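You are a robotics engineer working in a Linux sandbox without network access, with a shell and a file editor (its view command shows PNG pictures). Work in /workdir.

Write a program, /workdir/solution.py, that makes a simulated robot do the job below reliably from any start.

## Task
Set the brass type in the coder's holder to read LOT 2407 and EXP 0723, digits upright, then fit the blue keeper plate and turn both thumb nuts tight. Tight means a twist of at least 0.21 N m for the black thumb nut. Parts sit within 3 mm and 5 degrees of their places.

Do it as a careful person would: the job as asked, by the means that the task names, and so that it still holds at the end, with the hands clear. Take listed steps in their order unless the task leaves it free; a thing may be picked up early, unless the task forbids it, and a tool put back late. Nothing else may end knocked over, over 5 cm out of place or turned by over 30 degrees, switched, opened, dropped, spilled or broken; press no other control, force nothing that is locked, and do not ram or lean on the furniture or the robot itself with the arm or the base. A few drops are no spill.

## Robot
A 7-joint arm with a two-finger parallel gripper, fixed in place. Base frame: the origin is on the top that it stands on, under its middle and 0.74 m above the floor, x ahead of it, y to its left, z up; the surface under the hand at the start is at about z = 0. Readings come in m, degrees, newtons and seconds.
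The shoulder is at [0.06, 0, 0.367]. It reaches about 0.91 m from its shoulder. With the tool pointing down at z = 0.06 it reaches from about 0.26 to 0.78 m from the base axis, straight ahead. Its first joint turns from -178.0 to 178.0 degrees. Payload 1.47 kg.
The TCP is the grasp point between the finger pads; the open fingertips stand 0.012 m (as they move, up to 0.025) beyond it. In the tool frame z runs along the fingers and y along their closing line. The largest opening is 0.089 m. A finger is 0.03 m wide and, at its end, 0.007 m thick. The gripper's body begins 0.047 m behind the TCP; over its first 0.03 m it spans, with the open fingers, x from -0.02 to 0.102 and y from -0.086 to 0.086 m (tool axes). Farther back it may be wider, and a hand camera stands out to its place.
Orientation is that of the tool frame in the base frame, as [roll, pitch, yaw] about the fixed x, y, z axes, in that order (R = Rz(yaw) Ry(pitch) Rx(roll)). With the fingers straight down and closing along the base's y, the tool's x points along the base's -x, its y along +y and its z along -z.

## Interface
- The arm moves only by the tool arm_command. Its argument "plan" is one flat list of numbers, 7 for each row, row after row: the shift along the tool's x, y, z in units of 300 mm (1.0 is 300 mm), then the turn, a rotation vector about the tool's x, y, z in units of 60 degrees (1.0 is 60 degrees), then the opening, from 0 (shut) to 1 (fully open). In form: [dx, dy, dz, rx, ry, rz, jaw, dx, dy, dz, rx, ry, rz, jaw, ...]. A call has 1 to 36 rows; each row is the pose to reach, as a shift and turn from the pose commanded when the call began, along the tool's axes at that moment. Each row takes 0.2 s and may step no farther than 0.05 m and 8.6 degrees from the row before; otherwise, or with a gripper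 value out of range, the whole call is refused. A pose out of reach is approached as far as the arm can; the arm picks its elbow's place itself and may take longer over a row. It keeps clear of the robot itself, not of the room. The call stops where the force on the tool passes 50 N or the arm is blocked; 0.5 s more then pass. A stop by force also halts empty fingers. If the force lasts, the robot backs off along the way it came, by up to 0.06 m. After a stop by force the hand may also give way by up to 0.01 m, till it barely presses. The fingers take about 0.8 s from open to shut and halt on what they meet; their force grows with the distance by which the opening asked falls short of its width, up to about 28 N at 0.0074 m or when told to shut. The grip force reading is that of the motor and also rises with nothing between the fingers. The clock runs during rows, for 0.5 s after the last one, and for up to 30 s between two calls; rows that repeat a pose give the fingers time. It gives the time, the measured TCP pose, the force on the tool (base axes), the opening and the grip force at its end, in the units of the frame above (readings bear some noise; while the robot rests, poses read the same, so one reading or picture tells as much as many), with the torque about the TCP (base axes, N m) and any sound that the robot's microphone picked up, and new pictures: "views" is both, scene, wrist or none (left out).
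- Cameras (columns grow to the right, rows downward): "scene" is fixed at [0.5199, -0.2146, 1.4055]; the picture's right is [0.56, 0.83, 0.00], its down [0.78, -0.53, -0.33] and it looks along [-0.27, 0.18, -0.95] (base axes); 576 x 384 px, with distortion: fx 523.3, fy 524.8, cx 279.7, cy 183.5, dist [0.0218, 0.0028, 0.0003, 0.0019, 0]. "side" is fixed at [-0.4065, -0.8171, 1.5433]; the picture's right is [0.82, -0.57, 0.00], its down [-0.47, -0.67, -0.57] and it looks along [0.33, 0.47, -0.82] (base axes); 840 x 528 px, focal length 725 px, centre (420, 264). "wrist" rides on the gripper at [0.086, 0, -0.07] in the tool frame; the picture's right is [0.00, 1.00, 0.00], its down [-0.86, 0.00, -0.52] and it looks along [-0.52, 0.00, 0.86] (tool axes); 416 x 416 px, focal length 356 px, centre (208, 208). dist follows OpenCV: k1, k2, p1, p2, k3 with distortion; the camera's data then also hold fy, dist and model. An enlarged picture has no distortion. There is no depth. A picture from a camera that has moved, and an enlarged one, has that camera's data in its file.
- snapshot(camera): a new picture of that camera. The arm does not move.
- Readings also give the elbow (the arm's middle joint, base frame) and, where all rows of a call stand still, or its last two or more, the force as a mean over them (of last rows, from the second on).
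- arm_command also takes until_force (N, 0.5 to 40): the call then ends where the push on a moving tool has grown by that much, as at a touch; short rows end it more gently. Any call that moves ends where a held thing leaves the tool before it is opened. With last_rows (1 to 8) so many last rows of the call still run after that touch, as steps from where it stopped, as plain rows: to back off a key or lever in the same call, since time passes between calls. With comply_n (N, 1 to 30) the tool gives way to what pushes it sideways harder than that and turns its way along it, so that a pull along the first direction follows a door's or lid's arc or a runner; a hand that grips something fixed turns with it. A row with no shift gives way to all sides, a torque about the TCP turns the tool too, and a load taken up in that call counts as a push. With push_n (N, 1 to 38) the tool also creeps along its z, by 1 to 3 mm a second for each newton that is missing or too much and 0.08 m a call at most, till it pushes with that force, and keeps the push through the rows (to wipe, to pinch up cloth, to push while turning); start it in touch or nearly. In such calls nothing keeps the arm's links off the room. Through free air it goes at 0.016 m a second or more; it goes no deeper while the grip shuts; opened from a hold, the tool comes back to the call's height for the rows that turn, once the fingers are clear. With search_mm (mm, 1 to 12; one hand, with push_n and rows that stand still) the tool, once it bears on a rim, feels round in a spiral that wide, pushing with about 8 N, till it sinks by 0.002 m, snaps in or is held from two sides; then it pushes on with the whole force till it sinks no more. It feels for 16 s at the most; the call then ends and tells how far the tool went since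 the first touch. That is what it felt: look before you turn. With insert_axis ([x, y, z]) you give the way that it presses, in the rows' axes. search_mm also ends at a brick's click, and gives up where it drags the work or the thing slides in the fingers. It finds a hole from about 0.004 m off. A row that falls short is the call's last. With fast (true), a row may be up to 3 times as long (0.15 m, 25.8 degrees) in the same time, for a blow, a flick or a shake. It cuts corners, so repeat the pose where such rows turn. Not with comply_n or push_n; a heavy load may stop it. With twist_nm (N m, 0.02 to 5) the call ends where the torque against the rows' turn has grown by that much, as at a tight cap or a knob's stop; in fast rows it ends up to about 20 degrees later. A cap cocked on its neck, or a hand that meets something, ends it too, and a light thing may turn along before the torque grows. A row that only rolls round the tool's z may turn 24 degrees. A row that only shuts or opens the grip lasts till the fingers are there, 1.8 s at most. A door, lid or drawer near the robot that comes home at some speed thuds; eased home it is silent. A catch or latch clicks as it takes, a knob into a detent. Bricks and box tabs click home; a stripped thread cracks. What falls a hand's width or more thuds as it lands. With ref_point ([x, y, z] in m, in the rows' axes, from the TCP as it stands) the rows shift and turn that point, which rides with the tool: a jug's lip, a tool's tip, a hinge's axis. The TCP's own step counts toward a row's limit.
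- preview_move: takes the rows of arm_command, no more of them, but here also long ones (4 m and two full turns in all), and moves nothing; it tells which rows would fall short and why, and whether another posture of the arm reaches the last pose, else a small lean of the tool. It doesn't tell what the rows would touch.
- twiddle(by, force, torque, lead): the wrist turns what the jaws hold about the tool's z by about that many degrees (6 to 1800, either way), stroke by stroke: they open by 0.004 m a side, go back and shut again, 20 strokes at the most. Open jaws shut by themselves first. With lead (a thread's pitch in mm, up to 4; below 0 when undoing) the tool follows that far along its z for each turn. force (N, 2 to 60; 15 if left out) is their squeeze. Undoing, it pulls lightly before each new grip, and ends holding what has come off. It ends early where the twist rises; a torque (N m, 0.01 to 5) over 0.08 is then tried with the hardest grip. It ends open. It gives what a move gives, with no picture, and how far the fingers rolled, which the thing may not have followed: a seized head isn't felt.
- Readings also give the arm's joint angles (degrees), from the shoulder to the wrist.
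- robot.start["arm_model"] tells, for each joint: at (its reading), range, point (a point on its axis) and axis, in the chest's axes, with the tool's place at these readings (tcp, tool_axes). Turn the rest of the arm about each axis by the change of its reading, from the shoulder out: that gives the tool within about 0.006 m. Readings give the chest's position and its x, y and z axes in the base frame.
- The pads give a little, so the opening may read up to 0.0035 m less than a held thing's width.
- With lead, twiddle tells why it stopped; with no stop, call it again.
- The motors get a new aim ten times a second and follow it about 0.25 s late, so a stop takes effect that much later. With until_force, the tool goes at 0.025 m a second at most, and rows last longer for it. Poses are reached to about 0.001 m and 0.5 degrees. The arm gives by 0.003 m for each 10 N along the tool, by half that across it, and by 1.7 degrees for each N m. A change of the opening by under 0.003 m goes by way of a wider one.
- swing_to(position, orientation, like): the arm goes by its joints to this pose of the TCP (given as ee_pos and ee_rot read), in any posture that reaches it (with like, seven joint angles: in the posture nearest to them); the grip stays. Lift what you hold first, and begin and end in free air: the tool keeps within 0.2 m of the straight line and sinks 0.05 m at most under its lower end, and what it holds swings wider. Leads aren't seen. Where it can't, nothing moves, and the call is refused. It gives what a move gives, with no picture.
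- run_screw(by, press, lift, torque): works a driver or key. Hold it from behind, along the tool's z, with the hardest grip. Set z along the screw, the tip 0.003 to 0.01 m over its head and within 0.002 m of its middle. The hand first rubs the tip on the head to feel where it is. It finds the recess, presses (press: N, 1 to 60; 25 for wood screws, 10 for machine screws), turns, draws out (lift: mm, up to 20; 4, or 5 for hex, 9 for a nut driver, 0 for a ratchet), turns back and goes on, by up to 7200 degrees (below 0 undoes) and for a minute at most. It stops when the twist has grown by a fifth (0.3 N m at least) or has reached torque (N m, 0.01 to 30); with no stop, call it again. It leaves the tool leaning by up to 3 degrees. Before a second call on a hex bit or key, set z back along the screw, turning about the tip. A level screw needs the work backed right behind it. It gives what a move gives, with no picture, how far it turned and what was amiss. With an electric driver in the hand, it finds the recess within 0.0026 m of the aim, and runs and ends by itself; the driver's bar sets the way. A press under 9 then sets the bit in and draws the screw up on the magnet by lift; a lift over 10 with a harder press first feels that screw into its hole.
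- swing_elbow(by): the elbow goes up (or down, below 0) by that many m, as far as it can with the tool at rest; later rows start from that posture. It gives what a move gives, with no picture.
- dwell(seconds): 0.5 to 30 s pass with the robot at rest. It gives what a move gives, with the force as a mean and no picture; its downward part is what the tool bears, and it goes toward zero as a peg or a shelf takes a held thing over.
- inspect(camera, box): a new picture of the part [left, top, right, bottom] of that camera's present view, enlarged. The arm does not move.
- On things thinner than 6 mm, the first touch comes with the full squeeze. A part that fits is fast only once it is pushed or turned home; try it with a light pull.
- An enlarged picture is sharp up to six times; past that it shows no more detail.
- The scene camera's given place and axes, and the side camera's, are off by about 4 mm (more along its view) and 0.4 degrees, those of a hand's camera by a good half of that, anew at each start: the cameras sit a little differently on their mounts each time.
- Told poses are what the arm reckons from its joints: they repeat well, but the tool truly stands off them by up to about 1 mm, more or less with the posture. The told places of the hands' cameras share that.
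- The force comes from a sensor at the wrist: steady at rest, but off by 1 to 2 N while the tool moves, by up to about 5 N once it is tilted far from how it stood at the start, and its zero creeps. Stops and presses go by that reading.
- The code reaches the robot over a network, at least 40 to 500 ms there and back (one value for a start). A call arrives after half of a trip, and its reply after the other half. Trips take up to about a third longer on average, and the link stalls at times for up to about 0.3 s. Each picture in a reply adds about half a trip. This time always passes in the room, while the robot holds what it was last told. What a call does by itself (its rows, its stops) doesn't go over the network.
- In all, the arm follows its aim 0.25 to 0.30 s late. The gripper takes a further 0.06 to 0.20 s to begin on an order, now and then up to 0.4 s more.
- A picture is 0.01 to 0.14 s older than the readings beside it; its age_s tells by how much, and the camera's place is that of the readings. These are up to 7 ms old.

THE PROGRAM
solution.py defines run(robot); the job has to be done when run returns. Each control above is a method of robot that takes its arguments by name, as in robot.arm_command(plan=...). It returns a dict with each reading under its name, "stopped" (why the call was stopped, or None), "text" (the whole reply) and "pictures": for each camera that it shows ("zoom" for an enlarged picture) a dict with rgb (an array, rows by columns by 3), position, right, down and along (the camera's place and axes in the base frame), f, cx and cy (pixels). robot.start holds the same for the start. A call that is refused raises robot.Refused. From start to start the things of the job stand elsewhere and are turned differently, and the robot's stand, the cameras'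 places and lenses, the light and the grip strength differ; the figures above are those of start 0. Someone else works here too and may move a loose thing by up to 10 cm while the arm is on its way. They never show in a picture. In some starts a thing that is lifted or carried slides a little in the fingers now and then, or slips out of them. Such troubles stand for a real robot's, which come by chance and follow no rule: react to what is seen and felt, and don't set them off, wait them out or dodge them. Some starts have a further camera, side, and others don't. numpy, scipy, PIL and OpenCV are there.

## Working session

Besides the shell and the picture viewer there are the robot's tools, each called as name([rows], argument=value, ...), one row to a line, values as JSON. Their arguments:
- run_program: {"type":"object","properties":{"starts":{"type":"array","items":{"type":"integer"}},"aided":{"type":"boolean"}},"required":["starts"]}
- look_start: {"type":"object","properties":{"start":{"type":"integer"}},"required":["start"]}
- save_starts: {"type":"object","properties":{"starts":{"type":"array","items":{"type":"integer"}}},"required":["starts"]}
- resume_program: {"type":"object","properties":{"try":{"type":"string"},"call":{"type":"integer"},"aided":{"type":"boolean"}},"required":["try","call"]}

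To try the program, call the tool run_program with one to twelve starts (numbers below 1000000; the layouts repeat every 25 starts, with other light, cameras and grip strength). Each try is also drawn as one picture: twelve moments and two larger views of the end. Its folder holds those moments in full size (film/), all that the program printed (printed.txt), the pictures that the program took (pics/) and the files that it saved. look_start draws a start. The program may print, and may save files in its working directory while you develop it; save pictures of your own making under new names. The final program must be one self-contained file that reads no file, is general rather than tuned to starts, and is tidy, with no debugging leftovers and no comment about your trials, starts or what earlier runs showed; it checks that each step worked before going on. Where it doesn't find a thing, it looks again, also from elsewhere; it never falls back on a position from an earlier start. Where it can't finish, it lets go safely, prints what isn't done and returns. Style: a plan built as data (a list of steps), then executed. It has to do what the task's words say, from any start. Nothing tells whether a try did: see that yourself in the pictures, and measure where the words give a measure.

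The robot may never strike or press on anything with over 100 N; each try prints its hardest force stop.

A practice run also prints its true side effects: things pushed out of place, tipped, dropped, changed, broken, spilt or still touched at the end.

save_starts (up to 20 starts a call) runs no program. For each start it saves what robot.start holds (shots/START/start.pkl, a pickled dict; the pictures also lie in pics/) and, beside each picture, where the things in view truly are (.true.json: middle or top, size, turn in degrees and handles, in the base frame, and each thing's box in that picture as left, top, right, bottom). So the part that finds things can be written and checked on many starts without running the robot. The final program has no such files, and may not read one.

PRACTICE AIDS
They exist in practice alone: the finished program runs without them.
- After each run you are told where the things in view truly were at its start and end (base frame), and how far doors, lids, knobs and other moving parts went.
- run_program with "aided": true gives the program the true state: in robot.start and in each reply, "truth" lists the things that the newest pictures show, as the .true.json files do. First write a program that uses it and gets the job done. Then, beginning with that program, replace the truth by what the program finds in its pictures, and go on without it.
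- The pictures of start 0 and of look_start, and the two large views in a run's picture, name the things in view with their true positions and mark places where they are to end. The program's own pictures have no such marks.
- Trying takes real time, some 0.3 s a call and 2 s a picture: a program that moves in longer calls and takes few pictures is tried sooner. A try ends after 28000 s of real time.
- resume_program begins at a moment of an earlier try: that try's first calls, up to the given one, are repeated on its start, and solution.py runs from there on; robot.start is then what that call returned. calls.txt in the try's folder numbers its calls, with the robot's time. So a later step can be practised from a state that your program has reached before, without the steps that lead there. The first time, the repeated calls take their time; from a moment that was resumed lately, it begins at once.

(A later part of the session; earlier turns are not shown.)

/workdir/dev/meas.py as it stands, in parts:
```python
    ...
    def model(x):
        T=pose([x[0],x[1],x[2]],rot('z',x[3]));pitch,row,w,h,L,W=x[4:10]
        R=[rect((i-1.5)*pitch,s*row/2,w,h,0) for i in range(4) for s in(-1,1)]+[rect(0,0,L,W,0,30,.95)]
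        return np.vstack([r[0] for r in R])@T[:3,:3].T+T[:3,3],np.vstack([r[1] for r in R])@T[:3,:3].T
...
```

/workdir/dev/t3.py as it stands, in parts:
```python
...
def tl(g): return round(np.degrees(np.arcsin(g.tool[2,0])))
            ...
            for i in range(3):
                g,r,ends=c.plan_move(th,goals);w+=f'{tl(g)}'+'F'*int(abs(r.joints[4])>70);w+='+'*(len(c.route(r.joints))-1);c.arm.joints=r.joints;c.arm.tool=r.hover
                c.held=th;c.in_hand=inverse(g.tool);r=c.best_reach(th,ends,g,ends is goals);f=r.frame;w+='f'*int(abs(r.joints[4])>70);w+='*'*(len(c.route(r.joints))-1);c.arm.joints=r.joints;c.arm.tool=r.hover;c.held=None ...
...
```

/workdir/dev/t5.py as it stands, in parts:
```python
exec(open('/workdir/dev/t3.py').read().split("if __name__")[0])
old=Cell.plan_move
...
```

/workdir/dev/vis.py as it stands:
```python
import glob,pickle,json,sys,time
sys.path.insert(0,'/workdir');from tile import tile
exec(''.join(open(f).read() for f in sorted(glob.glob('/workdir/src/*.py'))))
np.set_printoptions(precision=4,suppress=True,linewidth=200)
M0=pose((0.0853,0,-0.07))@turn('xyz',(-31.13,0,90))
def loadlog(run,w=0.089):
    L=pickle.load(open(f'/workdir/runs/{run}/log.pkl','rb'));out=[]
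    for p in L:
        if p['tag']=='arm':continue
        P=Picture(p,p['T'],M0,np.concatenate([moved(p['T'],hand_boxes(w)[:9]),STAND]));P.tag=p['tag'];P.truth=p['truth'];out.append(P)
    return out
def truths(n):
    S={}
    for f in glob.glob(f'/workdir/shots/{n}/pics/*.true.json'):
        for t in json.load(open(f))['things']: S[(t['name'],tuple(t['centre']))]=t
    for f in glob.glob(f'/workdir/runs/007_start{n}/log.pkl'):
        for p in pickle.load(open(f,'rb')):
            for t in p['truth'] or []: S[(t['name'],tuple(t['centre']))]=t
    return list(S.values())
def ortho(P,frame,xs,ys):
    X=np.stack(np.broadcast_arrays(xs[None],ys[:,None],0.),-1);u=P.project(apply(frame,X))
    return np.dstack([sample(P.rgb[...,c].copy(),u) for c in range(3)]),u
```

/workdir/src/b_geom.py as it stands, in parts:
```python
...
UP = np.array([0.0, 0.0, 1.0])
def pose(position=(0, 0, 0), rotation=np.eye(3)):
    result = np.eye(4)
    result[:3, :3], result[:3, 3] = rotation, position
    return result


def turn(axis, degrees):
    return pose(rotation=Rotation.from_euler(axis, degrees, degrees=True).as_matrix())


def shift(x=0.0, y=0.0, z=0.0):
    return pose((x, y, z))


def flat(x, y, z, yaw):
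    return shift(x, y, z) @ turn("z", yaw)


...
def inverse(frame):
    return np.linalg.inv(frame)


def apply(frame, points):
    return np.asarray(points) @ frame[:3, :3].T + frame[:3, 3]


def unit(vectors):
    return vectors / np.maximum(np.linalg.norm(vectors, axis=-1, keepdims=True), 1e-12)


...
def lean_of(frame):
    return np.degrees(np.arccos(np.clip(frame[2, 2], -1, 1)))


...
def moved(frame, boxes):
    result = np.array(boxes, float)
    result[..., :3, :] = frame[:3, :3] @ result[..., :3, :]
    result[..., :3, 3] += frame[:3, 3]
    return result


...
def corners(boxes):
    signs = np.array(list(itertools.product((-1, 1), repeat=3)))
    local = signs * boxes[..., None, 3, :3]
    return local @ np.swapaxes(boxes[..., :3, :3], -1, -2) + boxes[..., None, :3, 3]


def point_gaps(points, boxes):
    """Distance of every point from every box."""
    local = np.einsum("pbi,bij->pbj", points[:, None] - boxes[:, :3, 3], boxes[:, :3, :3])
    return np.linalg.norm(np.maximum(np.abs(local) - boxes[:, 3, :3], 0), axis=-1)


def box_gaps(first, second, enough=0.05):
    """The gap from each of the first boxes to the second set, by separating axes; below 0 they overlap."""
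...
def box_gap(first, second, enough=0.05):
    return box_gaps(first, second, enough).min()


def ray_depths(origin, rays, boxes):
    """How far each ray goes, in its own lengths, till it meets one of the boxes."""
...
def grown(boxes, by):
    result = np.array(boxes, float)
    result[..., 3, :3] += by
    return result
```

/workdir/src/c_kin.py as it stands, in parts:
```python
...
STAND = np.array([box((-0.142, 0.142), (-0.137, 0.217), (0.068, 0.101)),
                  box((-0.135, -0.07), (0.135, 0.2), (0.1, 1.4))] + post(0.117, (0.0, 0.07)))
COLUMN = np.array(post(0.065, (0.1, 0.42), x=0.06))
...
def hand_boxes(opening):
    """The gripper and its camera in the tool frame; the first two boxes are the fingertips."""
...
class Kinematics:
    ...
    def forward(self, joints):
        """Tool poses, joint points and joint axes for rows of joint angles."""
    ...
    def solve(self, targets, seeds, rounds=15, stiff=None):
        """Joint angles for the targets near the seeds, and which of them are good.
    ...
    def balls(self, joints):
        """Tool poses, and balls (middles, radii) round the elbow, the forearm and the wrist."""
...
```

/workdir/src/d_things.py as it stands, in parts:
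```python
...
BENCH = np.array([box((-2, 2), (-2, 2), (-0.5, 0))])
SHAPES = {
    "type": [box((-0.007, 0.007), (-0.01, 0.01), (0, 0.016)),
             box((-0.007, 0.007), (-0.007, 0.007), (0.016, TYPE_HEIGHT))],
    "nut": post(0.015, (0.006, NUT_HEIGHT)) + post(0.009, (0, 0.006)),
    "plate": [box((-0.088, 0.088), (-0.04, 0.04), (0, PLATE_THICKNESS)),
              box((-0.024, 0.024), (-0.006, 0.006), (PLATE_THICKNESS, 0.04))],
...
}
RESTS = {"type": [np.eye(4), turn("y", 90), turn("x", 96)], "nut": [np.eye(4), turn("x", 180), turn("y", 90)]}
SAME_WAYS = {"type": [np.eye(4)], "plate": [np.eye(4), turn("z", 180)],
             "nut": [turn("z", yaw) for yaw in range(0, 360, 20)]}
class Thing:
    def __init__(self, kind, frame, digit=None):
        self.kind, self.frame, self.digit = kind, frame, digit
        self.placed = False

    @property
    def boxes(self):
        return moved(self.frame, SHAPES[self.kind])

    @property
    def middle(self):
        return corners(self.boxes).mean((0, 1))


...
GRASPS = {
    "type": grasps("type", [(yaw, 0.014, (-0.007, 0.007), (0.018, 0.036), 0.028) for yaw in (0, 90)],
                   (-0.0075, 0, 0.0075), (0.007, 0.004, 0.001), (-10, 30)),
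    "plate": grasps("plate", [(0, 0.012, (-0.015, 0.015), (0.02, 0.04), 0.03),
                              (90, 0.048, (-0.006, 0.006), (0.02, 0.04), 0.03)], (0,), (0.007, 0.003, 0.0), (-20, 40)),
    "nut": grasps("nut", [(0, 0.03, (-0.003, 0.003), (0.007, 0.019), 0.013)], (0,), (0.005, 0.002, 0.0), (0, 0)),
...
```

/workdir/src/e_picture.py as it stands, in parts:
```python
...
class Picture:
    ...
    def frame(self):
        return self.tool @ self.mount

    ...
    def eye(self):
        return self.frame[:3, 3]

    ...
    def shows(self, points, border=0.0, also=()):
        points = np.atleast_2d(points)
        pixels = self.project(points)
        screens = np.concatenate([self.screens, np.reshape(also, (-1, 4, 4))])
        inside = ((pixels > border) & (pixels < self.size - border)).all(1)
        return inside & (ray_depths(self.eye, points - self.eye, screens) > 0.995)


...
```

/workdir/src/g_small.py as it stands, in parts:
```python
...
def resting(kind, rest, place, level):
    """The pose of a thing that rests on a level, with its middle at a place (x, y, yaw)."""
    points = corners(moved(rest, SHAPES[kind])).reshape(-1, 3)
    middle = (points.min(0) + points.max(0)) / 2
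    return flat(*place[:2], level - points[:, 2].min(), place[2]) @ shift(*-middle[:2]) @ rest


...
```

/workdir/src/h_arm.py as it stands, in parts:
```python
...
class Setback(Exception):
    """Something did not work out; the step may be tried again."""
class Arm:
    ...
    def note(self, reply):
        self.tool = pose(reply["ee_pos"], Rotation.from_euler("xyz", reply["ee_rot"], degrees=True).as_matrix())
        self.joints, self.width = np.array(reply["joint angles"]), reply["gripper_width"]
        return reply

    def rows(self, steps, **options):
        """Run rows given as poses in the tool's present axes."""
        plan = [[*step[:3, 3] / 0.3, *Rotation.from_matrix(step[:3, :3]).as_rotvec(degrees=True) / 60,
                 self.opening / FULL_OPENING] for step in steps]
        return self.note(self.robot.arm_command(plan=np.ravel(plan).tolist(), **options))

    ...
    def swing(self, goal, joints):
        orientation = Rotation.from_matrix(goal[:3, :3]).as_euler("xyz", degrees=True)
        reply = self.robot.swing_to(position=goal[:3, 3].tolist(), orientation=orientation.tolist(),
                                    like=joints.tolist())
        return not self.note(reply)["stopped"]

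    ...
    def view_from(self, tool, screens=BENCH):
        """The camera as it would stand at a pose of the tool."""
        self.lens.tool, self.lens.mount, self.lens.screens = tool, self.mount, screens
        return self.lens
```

View /workdir/pics/w.png

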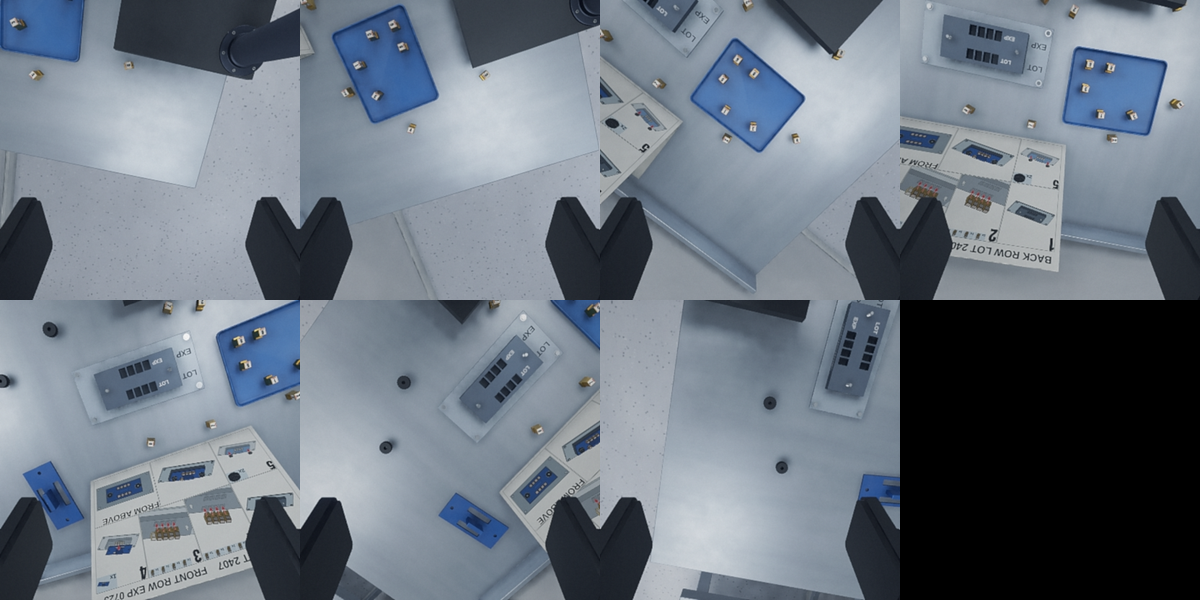

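```bash
cd /workdir; python3 - <<'E'
p='src/h_arm.py';s=open(p).read()
s=s.replace('''    def rows(self, steps''','''    def call(self, control, **arguments):
        try:
            return self.note(getattr(self.robot, control)(**arguments))
        except self.robot.Refused as refusal:
            raise Setback(f"{control} was refused: {refusal}") from refusal

    def rows(self, steps''')
s=s.replace('''self.note(self.robot.arm_command(plan=np.ravel(plan).tolist(), **options))''','''self.call("arm_command", plan=np.ravel(plan).tolist(), **options)''')
s=s.replace('''        reply = self.robot.swing_to(position=goal[:3, 3].tolist(), orientation=orientation.tolist(),
                                    like=joints.tolist())
        return not self.note(reply)["stopped"]''','''        reply = self.call("swing_to", position=goal[:3, 3].tolist(), orientation=orientation.tolist(), like=joints.tolist())
        return not reply["stopped"]''')
open(p,'w').write(s)
E
cat > src/i_cell.py <<'E'

# ------------------------------------------------------------------ planning among the things

HOVER, SPARE_OPENING, TIGHT_GAP, TRAVEL_GAP = 0.07, 0.013, 0.0015, 0.018
TALLEST_THING, TALLEST_PART, STROKE = 0.32, 0.042, 130
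JOINT_WEIGHTS = np.array([1, 1, 1, 1, 0.6, 0.6, 0.3])
DETOUR_MEAN, DETOUR_SPREAD = np.array([(0, -25, 0, -25, 0, 0, 0), (20, 15, 20, 15, 25, 25, 40)])
NOTHING = np.zeros((0, 4, 4))
Reach = namedtuple("Reach", "frame tool hover joints")
Move = namedtuple("Move", "grasp taking aside")


def raised(frame, height):
    return shift(z=height) @ frame


def swept(frames, boxes):
    return np.concatenate([moved(frame, boxes) for frame in frames])


def joint_span(a, b):
    return np.abs((a - b) * JOINT_WEIGHTS).max(-1)


class Cell:
    """What is known of the bench, and moves that keep clear of it."""

    def __init__(self, arm):
        self.arm, self.model = arm, arm.model
        self.things = []
        self.held, self.grasp = None, None
        self.random = np.random.default_rng(0)

    def all(self, *kinds):
        return [thing for thing in self.things if thing.kind in kinds]

    def loose(self, *kinds):
        return [thing for thing in self.all(*kinds) if not thing.placed and thing is not self.held]

    def boxes(self, things):
        return np.concatenate([NOTHING] + [thing.boxes for thing in things if thing is not self.held])

    @property
    def holder(self):
        return self.all("holder")[0].frame

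    @property
    def screens(self):
        return np.concatenate([STAND, self.boxes(self.all("leaflet"))])

    @property
    def in_hand(self):
        """The pose of the held thing in the tool frame."""
        return inverse(self.grasp.tool)

    @property
    def load(self):
        return moved(self.in_hand, SHAPES[self.held.kind]) if self.held else NOTHING

    def furniture(self):
        return np.concatenate([grown(STAND, 0.001), COLUMN, grown(self.boxes(self.all("leaflet", "wall")), 0.006)])

    def obstacles(self, but=None):
        return np.concatenate([BENCH, self.furniture(), self.boxes(thing for thing in self.things if thing is not but)])

    def on_bench(self, point, margin=0.0):
        local = apply(inverse(self.holder), point)
        return abs(local[0]) < 0.65 - margin and abs(local[1]) < 0.39 - margin

    def level_at(self, point, kinds=("holder", "tray", "plate")):
        """The height of the bench, or of what stands on it, under a point."""
        bases = np.concatenate([BENCH, *(thing.boxes[:BASE_BOXES[thing.kind]] for thing in self.all(*kinds)
                                         if thing is not self.held)])
        return 0.2 - ray_depths(np.append(point[:2], 0.2), -UP[None], bases)[0]

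    def arm_gaps(self, joints):
        """The gap between the arm's links and the furniture, for each row of joint angles."""
        _, middles, radii = self.model.balls(joints)
        outer = np.concatenate([BENCH, self.boxes(self.all("leaflet", "wall")), STAND[1:2]])
        gaps = point_gaps(middles.reshape(-1, 3), outer).min(1).reshape(len(middles), -1) - radii
        own = point_gaps(middles[:, 5:].reshape(-1, 3), np.concatenate([STAND, COLUMN])).min(1)
        return np.minimum(gaps.min(1), (own.reshape(len(middles), -1) - radii[5:]).min(1))

    def room(self, joints):
        """The gap round the arm, the hand and its load, for each row of joint angles.

        Low down there may be things that have not been seen yet.
        """
        tools = self.model.forward(joints)[0]
        hand = swept(tools, np.concatenate([hand_boxes(self.arm.width), self.load]))
        above = corners(hand)[..., 2].min(1) - (TALLEST_PART if self.all("leaflet") else TALLEST_THING)
        gaps = np.minimum(box_gaps(hand, self.obstacles(), 0.03), np.maximum(above, above / 10))
        return np.minimum(self.arm_gaps(joints), gaps.reshape(len(tools), -1).min(1))

    def reach(self, thing, frame, grasp, obstacles, seating=False, least=TIGHT_GAP):
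        """How the hand can take or leave a thing at a pose, or None.

        For seating it has to come straight down, and with a nut it needs room for a stroke.
        """
        tool = frame @ grasp.tool
        if np.linalg.norm(apply(tool, -0.27 * UP) - self.model.shoulder) > 0.72:
            return None
        stroke = STROKE if seating and thing.kind == "nut" else 0
        hand = hand_boxes(grasp.width + SPARE_OPENING)
        hand = np.concatenate([hand_boxes(grasp.width)[:4], hand[:4], grown(hand[4:], 0.002)])
        hand = swept([tool @ turn("z", roll) for roll in range(0, stroke + 1, 10)], hand)
        if box_gap(hand, obstacles, 0.005) < least:
            return None
        postures = [joints for joints in self.model.postures([tool])[0]
                    if self.arm_gaps(joints) > 0.003 and joints[6] + stroke < self.model.high[6] - 5]
        body = moved(frame, SHAPES[thing.kind])
        ways = [UP, -tool[:3, 2], unit(UP / 2 - tool[:3, 2] * (1, 1, 0))]
        for way in ways[:1 if seating else 3] if postures else ():
            steps = [pose(way * length) for length in np.linspace(0.01, HOVER, 7)]
            if box_gap(swept(steps, hand), obstacles, 0.005) < least:
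                continue
            if not seating and box_gap(swept(steps[2:], body), obstacles, 0.005) < least:
                continue
            joints, good = postures, True
            for step in steps[::2]:
                joints, fine = self.model.solve(step @ tool, joints, 6)
                good &= fine
            for posture in joints[good]:
                if self.arm_gaps(posture) > 0.003:
                    return Reach(frame, tool, steps[-1] @ tool, posture)
        return None

    def effort(self, joints):
        """How far off a posture is; one with the wrist turned over or near its stop counts as far."""
        return joint_span(joints, self.arm.joints) + abs(joints[4]) + 30 * (abs(joints[6]) > 165)

    def reaches(self, thing, frames, grasp, **options):
        """The ways to take or leave a thing at equally good poses, the easiest first."""
        obstacles = self.obstacles(but=thing)
        found = filter(None, (self.reach(thing, frame, grasp, obstacles, **options) for frame in frames))
        return sorted(found, key=lambda reach: self.effort(reach.joints))

    def route(self, end):
        """Postures that lead to the given one clear of everything, from trees of moves grown at both ends."""
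        ends = np.array([self.arm.joints, end])
        least = np.minimum(self.room(ends), 0.6 * self.room(ends)) - 0.001

        def clear(a, b):
            joints = np.linspace(a, b, int(joint_span(a, b) / 2) + 4)
            wanted = np.minimum(TRAVEL_GAP, (least + 0.0006 * joint_span(joints[:, None], ends)).min(1))
            return all((self.room(joints[k::4]) > wanted[k::4]).all() for k in range(4))

        trees = [[ends[0]]], [[ends[1]]]
        for attempt in range(600):
            tree, other = trees[attempt % 2], trees[1 - attempt % 2]
            if attempt:
                aim = ends[0] + self.random.random() * (ends[1] - ends[0])
                aim += self.random.normal(DETOUR_MEAN, DETOUR_SPREAD) * self.random.uniform(0, 1.5)
                aim = np.clip(aim, self.model.low + 8, self.model.high - 8)
                path = min(tree, key=lambda path: joint_span(path[-1], aim))
                aim = path[-1] + (aim - path[-1]) * min(1, self.random.uniform(8, 40) / joint_span(path[-1], aim))
                if not clear(path[-1], aim):
                    continue
                tree.append(path + [aim])
            rest = min(other, key=lambda path: joint_span(path[-1], tree[-1][-1]))
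            if clear(tree[-1][-1], rest[-1]):
                break
        else:
            raise Setback("there is no clear way for the arm")
        path, route = (tree[-1] + rest[::-1])[::-1 if attempt % 2 else 1], []
        while len(path) > 1:
            far = next(k for k in range(len(path) - 1, 0, -1) if k == 1 or clear(path[0], path[k]))
            route += list(np.linspace(path[0], path[far], int(joint_span(path[0], path[far]) / 55) + 2)[1:])
            path = path[far:]
        return route

    def travel(self, goal, joints):
        route = self.route(joints)
        for tool, posture in zip([*self.model.forward(route)[0][:-1], goal], route):
            if not self.arm.swing(tool, posture):
                raise Setback("the arm was stopped on its way")

    def look_at(self, point, distances=(0.38, 0.28, 0.5), slants=(10, 25, 40, -10, -30), yaws=range(0, 360, 20)):
        """Bring the camera to a clear view of a point, slanted from upright; tells whether it could."""
        lean = np.degrees(np.arccos(self.arm.mount[2, 2]))
        views = list(itertools.product(slants, yaws))
        for distance in distances:
            aim = pose(-apply(self.arm.mount, distance * UP))
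            tools = [flat(*point, yaw) @ turn("x", 180) @ turn("y", lean - slant) @ aim for slant, yaw in views]
            options = [(abs(slant) + self.effort(joints) / 4, tool, joints)
                       for (slant, _), tool, group in zip(views, tools, self.model.postures(tools)) for joints in group]
            for _, tool, joints in sorted(options, key=lambda option: option[0]):
                if self.room(joints) > 0.025 and self.arm.view_from(tool, grown(self.screens, 0.012)).shows(point)[0]:
                    self.travel(tool, joints)
                    return True
        return False

    def free_places(self, thing, rest):
        """Poses for a thing on free, handy parts of the bench: for each of a few places, every turn."""
        radius = np.linalg.norm(corners(np.array(SHAPES[thing.kind]))[..., :2], axis=-1).max()
        ring = np.array([(*(self.model.hub + r * np.array([np.cos(a), np.sin(a)])), 0.03)
                         for r in np.arange(0.32, 0.61, 0.035) for a in np.radians(np.arange(-100, 101, 5))])
        room = point_gaps(ring, self.obstacles(but=thing)[1:]).min(1) - radius
        room = np.minimum(room, point_gaps(ring + 0.12 * UP, self.furniture()).min(1) - 0.08)
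        places = [p for p, gap in zip(ring, room) if gap > 0.035 and self.on_bench(p, radius + 0.07)]
        places.sort(key=lambda place: np.linalg.norm(place - thing.middle))
        return [[resting(thing.kind, rest, (*place[:2], yaw), 0) for yaw in range(0, 360, 30)]
                for place in places[:30:6]]

    def direct_move(self, thing, seats):
        """A move that takes a thing with a grasp which also serves to seat it, or None."""
        for grasp in GRASPS[thing.kind] if lean_of(thing.frame) < 12 else ():
            takings = grasp.final and self.reaches(thing, thing.ways, grasp)
            if takings and self.reaches(thing, seats, grasp, seating=True):
                return Move(grasp, takings[0], None)
        return None

    def moves_aside(self, thing, rest):
        """Moves that leave a thing at rest on a free place, those with the most upright hand first."""
        def handy(tool):
            return abs(tool[2, 1]) < 0.2 and lean_of(tool) > 115

        options = [(grasp, [way for way in thing.ways if handy(way @ grasp.tool)])
                   for grasp in GRASPS[thing.kind] if handy(rest @ grasp.tool)]
        options = [(min(lean_of(ways[0] @ grasp.tool), lean_of(rest @ grasp.tool)) // 14, grasp, ways)
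                   for grasp, ways in options if ways]
        places = self.free_places(thing, rest)
        for _, grasp, ways in sorted(options, key=lambda option: -option[0]):
            for taking in self.reaches(thing, ways, grasp)[:1]:
                for frames in places:
                    yield from (Move(grasp, taking, reach.frame) for reach in self.reaches(thing, frames, grasp)[:9:2])

    def plan_move(self, thing, seats, most=3):
        """The first of the fewest moves that bring a thing to its seat, or None."""
        move, start = self.direct_move(thing, seats), thing.frame
        rests = [np.eye(4)] + [turn("y", 90) if lean_of(start) > 135 else pose(rotation=start[:3, :3])] * 2
        for further, rest in enumerate(rests[:most - 1] if move is None else (), 1):
            for move in itertools.islice(self.moves_aside(thing, rest), 15):
                thing.frame = move.aside
                leads_on = self.plan_move(thing, seats, further)
                thing.frame = start
                if leads_on:
                    return move
            move = None
        return move
E
python3 - <<'E'
p='/workdir/src/d_things.py';s=open(p).read()
s=s.replace('''RESTS = {''','''BASE_BOXES = {"holder": 2, "tray": 1, "plate": 1}
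RESTS = {''')
s=s.replace('''    @property
    def middle(self):''','''    @property
    def ways(self):
        """The poses in which the thing would lie just as it does."""
        return [self.frame @ way for way in SAME_WAYS[self.kind]]

    @property
    def middle(self):''')
open(p,'w').write(s)
p='/workdir/dev/t3.py';s=open(p).read()
a=s.index("                g,r,ends");b=s.index("                w+='>'")
s=s[:a]+'''                m=c.plan_move(th,goals)
                if not m: raise Setback('no move')
                g,r=m.grasp,m.taking;w+=f'{tl(g)}'+'F'*int(abs(r.joints[4])>70);w+='+'*(len(c.route(r.joints))-1);c.arm.joints=r.joints;c.arm.tool=r.hover
                c.held=th;c.grasp=g;r=c.reaches(th,goals if m.aside is None else [m.aside],g,seating=m.aside is None)[0];w+='f'*int(abs(r.joints[4])>70);w+='*'*(len(c.route(r.joints))-1);c.arm.joints=r.joints;c.arm.tool=r.hover;c.held=None;th.frame=r.frame
                if m.aside is None:break
'''+s[b:]
open(p,'w').write(s)
E
python3 -W ignore dev/t3.py 0 3 4 8 11 > /tmp/a.txt 2>&1 & python3 -W ignore dev/t3.py 16 18 19 24 13 23 > /tmp/b.txt 2>&1; wait; cat /tmp/a.txt /tmp/b.txt
```

```text
import 1.3610515594482422 {'type': (752, 86), 'plate': (108, 21), 'nut': (87, 3)}
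0 0.62 [ 0.2749 -0.045 ] 0 | 0 | 0+* | 0+* | 0+f** | 0+++f*** | 0++++f* | 0+f* | 0+f** | 0+f* | 0+ 5.4
3 0.83 [ 0.2725 -0.1375] 0* | 0+* | 0+* | 0+* | -30++>0f** |  FAIL no move [ 0.156 -0.044] | -10F**>0 | 0+* | 0+** | 0f* | 0++ 7.2
4 0.82 [ 0.276  -0.0513] 0+* | 0 | 0* | 0+* | 0+f*** | 0+++f** | 0+f* | 0++f** | 0+f** | 0++f* | 0++ 6.5
8 0.81 [ 0.27   -0.1562] 0 | 0+* | 0+* | 0++* | 0F++***>0f*** | 0++ | 0+* | 0 | 0+* | 0f*** | 0+ 6.0
11 0.86 [ 0.2775 -0.0439] 0+ | 0 | 0+* | 0+* | 0f*** | 0+++f**** | 30F++++**>0f* | 0+f** | 0++f**** | 0+f* | 0+ 7.7
import 1.3558216094970703 {'type': (752, 86), 'plate': (108, 21), 'nut': (87, 3)}
16 0.84 [ 0.5136 -0.2027] 0 | 0* | -90F+++**>60**>0++* | 0++** | 0F++** | 0 | 0 | 10 | 20+* | 0 | 0 6.3
18 0.88 [ 0.225  -0.1956] 20++**** | 10++>0* | 0+* | 0* | 0++f**** | 0+++* | 0+* | 0+* | 0 | 0f* | 0+ 8.8
19 0.61 [ 0.2765 -0.0976] 0 | 0+* | 0+* | 0 | 0F+f | 0+f* | 0+f* | 0+* | 0+* | 0f* | 0+ 5.1
24 0.85 [0.2685 0.143 ] 0+ | 0+* | 0+ | 0* | 0 | 0 | 0+f* | 0+f* | 0++* | 0 | 0F+f** 4.7
13 0.79 [0.271  0.1465] 0+* | 0 | 0+* | 0+* | 0+* | 0 | 0 | 0+++f*** | 0+* | 0 | 0F+f* 5.0
23 0.81 [ 0.5079 -0.1203] 10+++>0 | 10F+++**>0* | 0 | 0+* | 0F+* | 0 | 0>0 | 0F++** | 20+* | 0* | 0 6.3
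```

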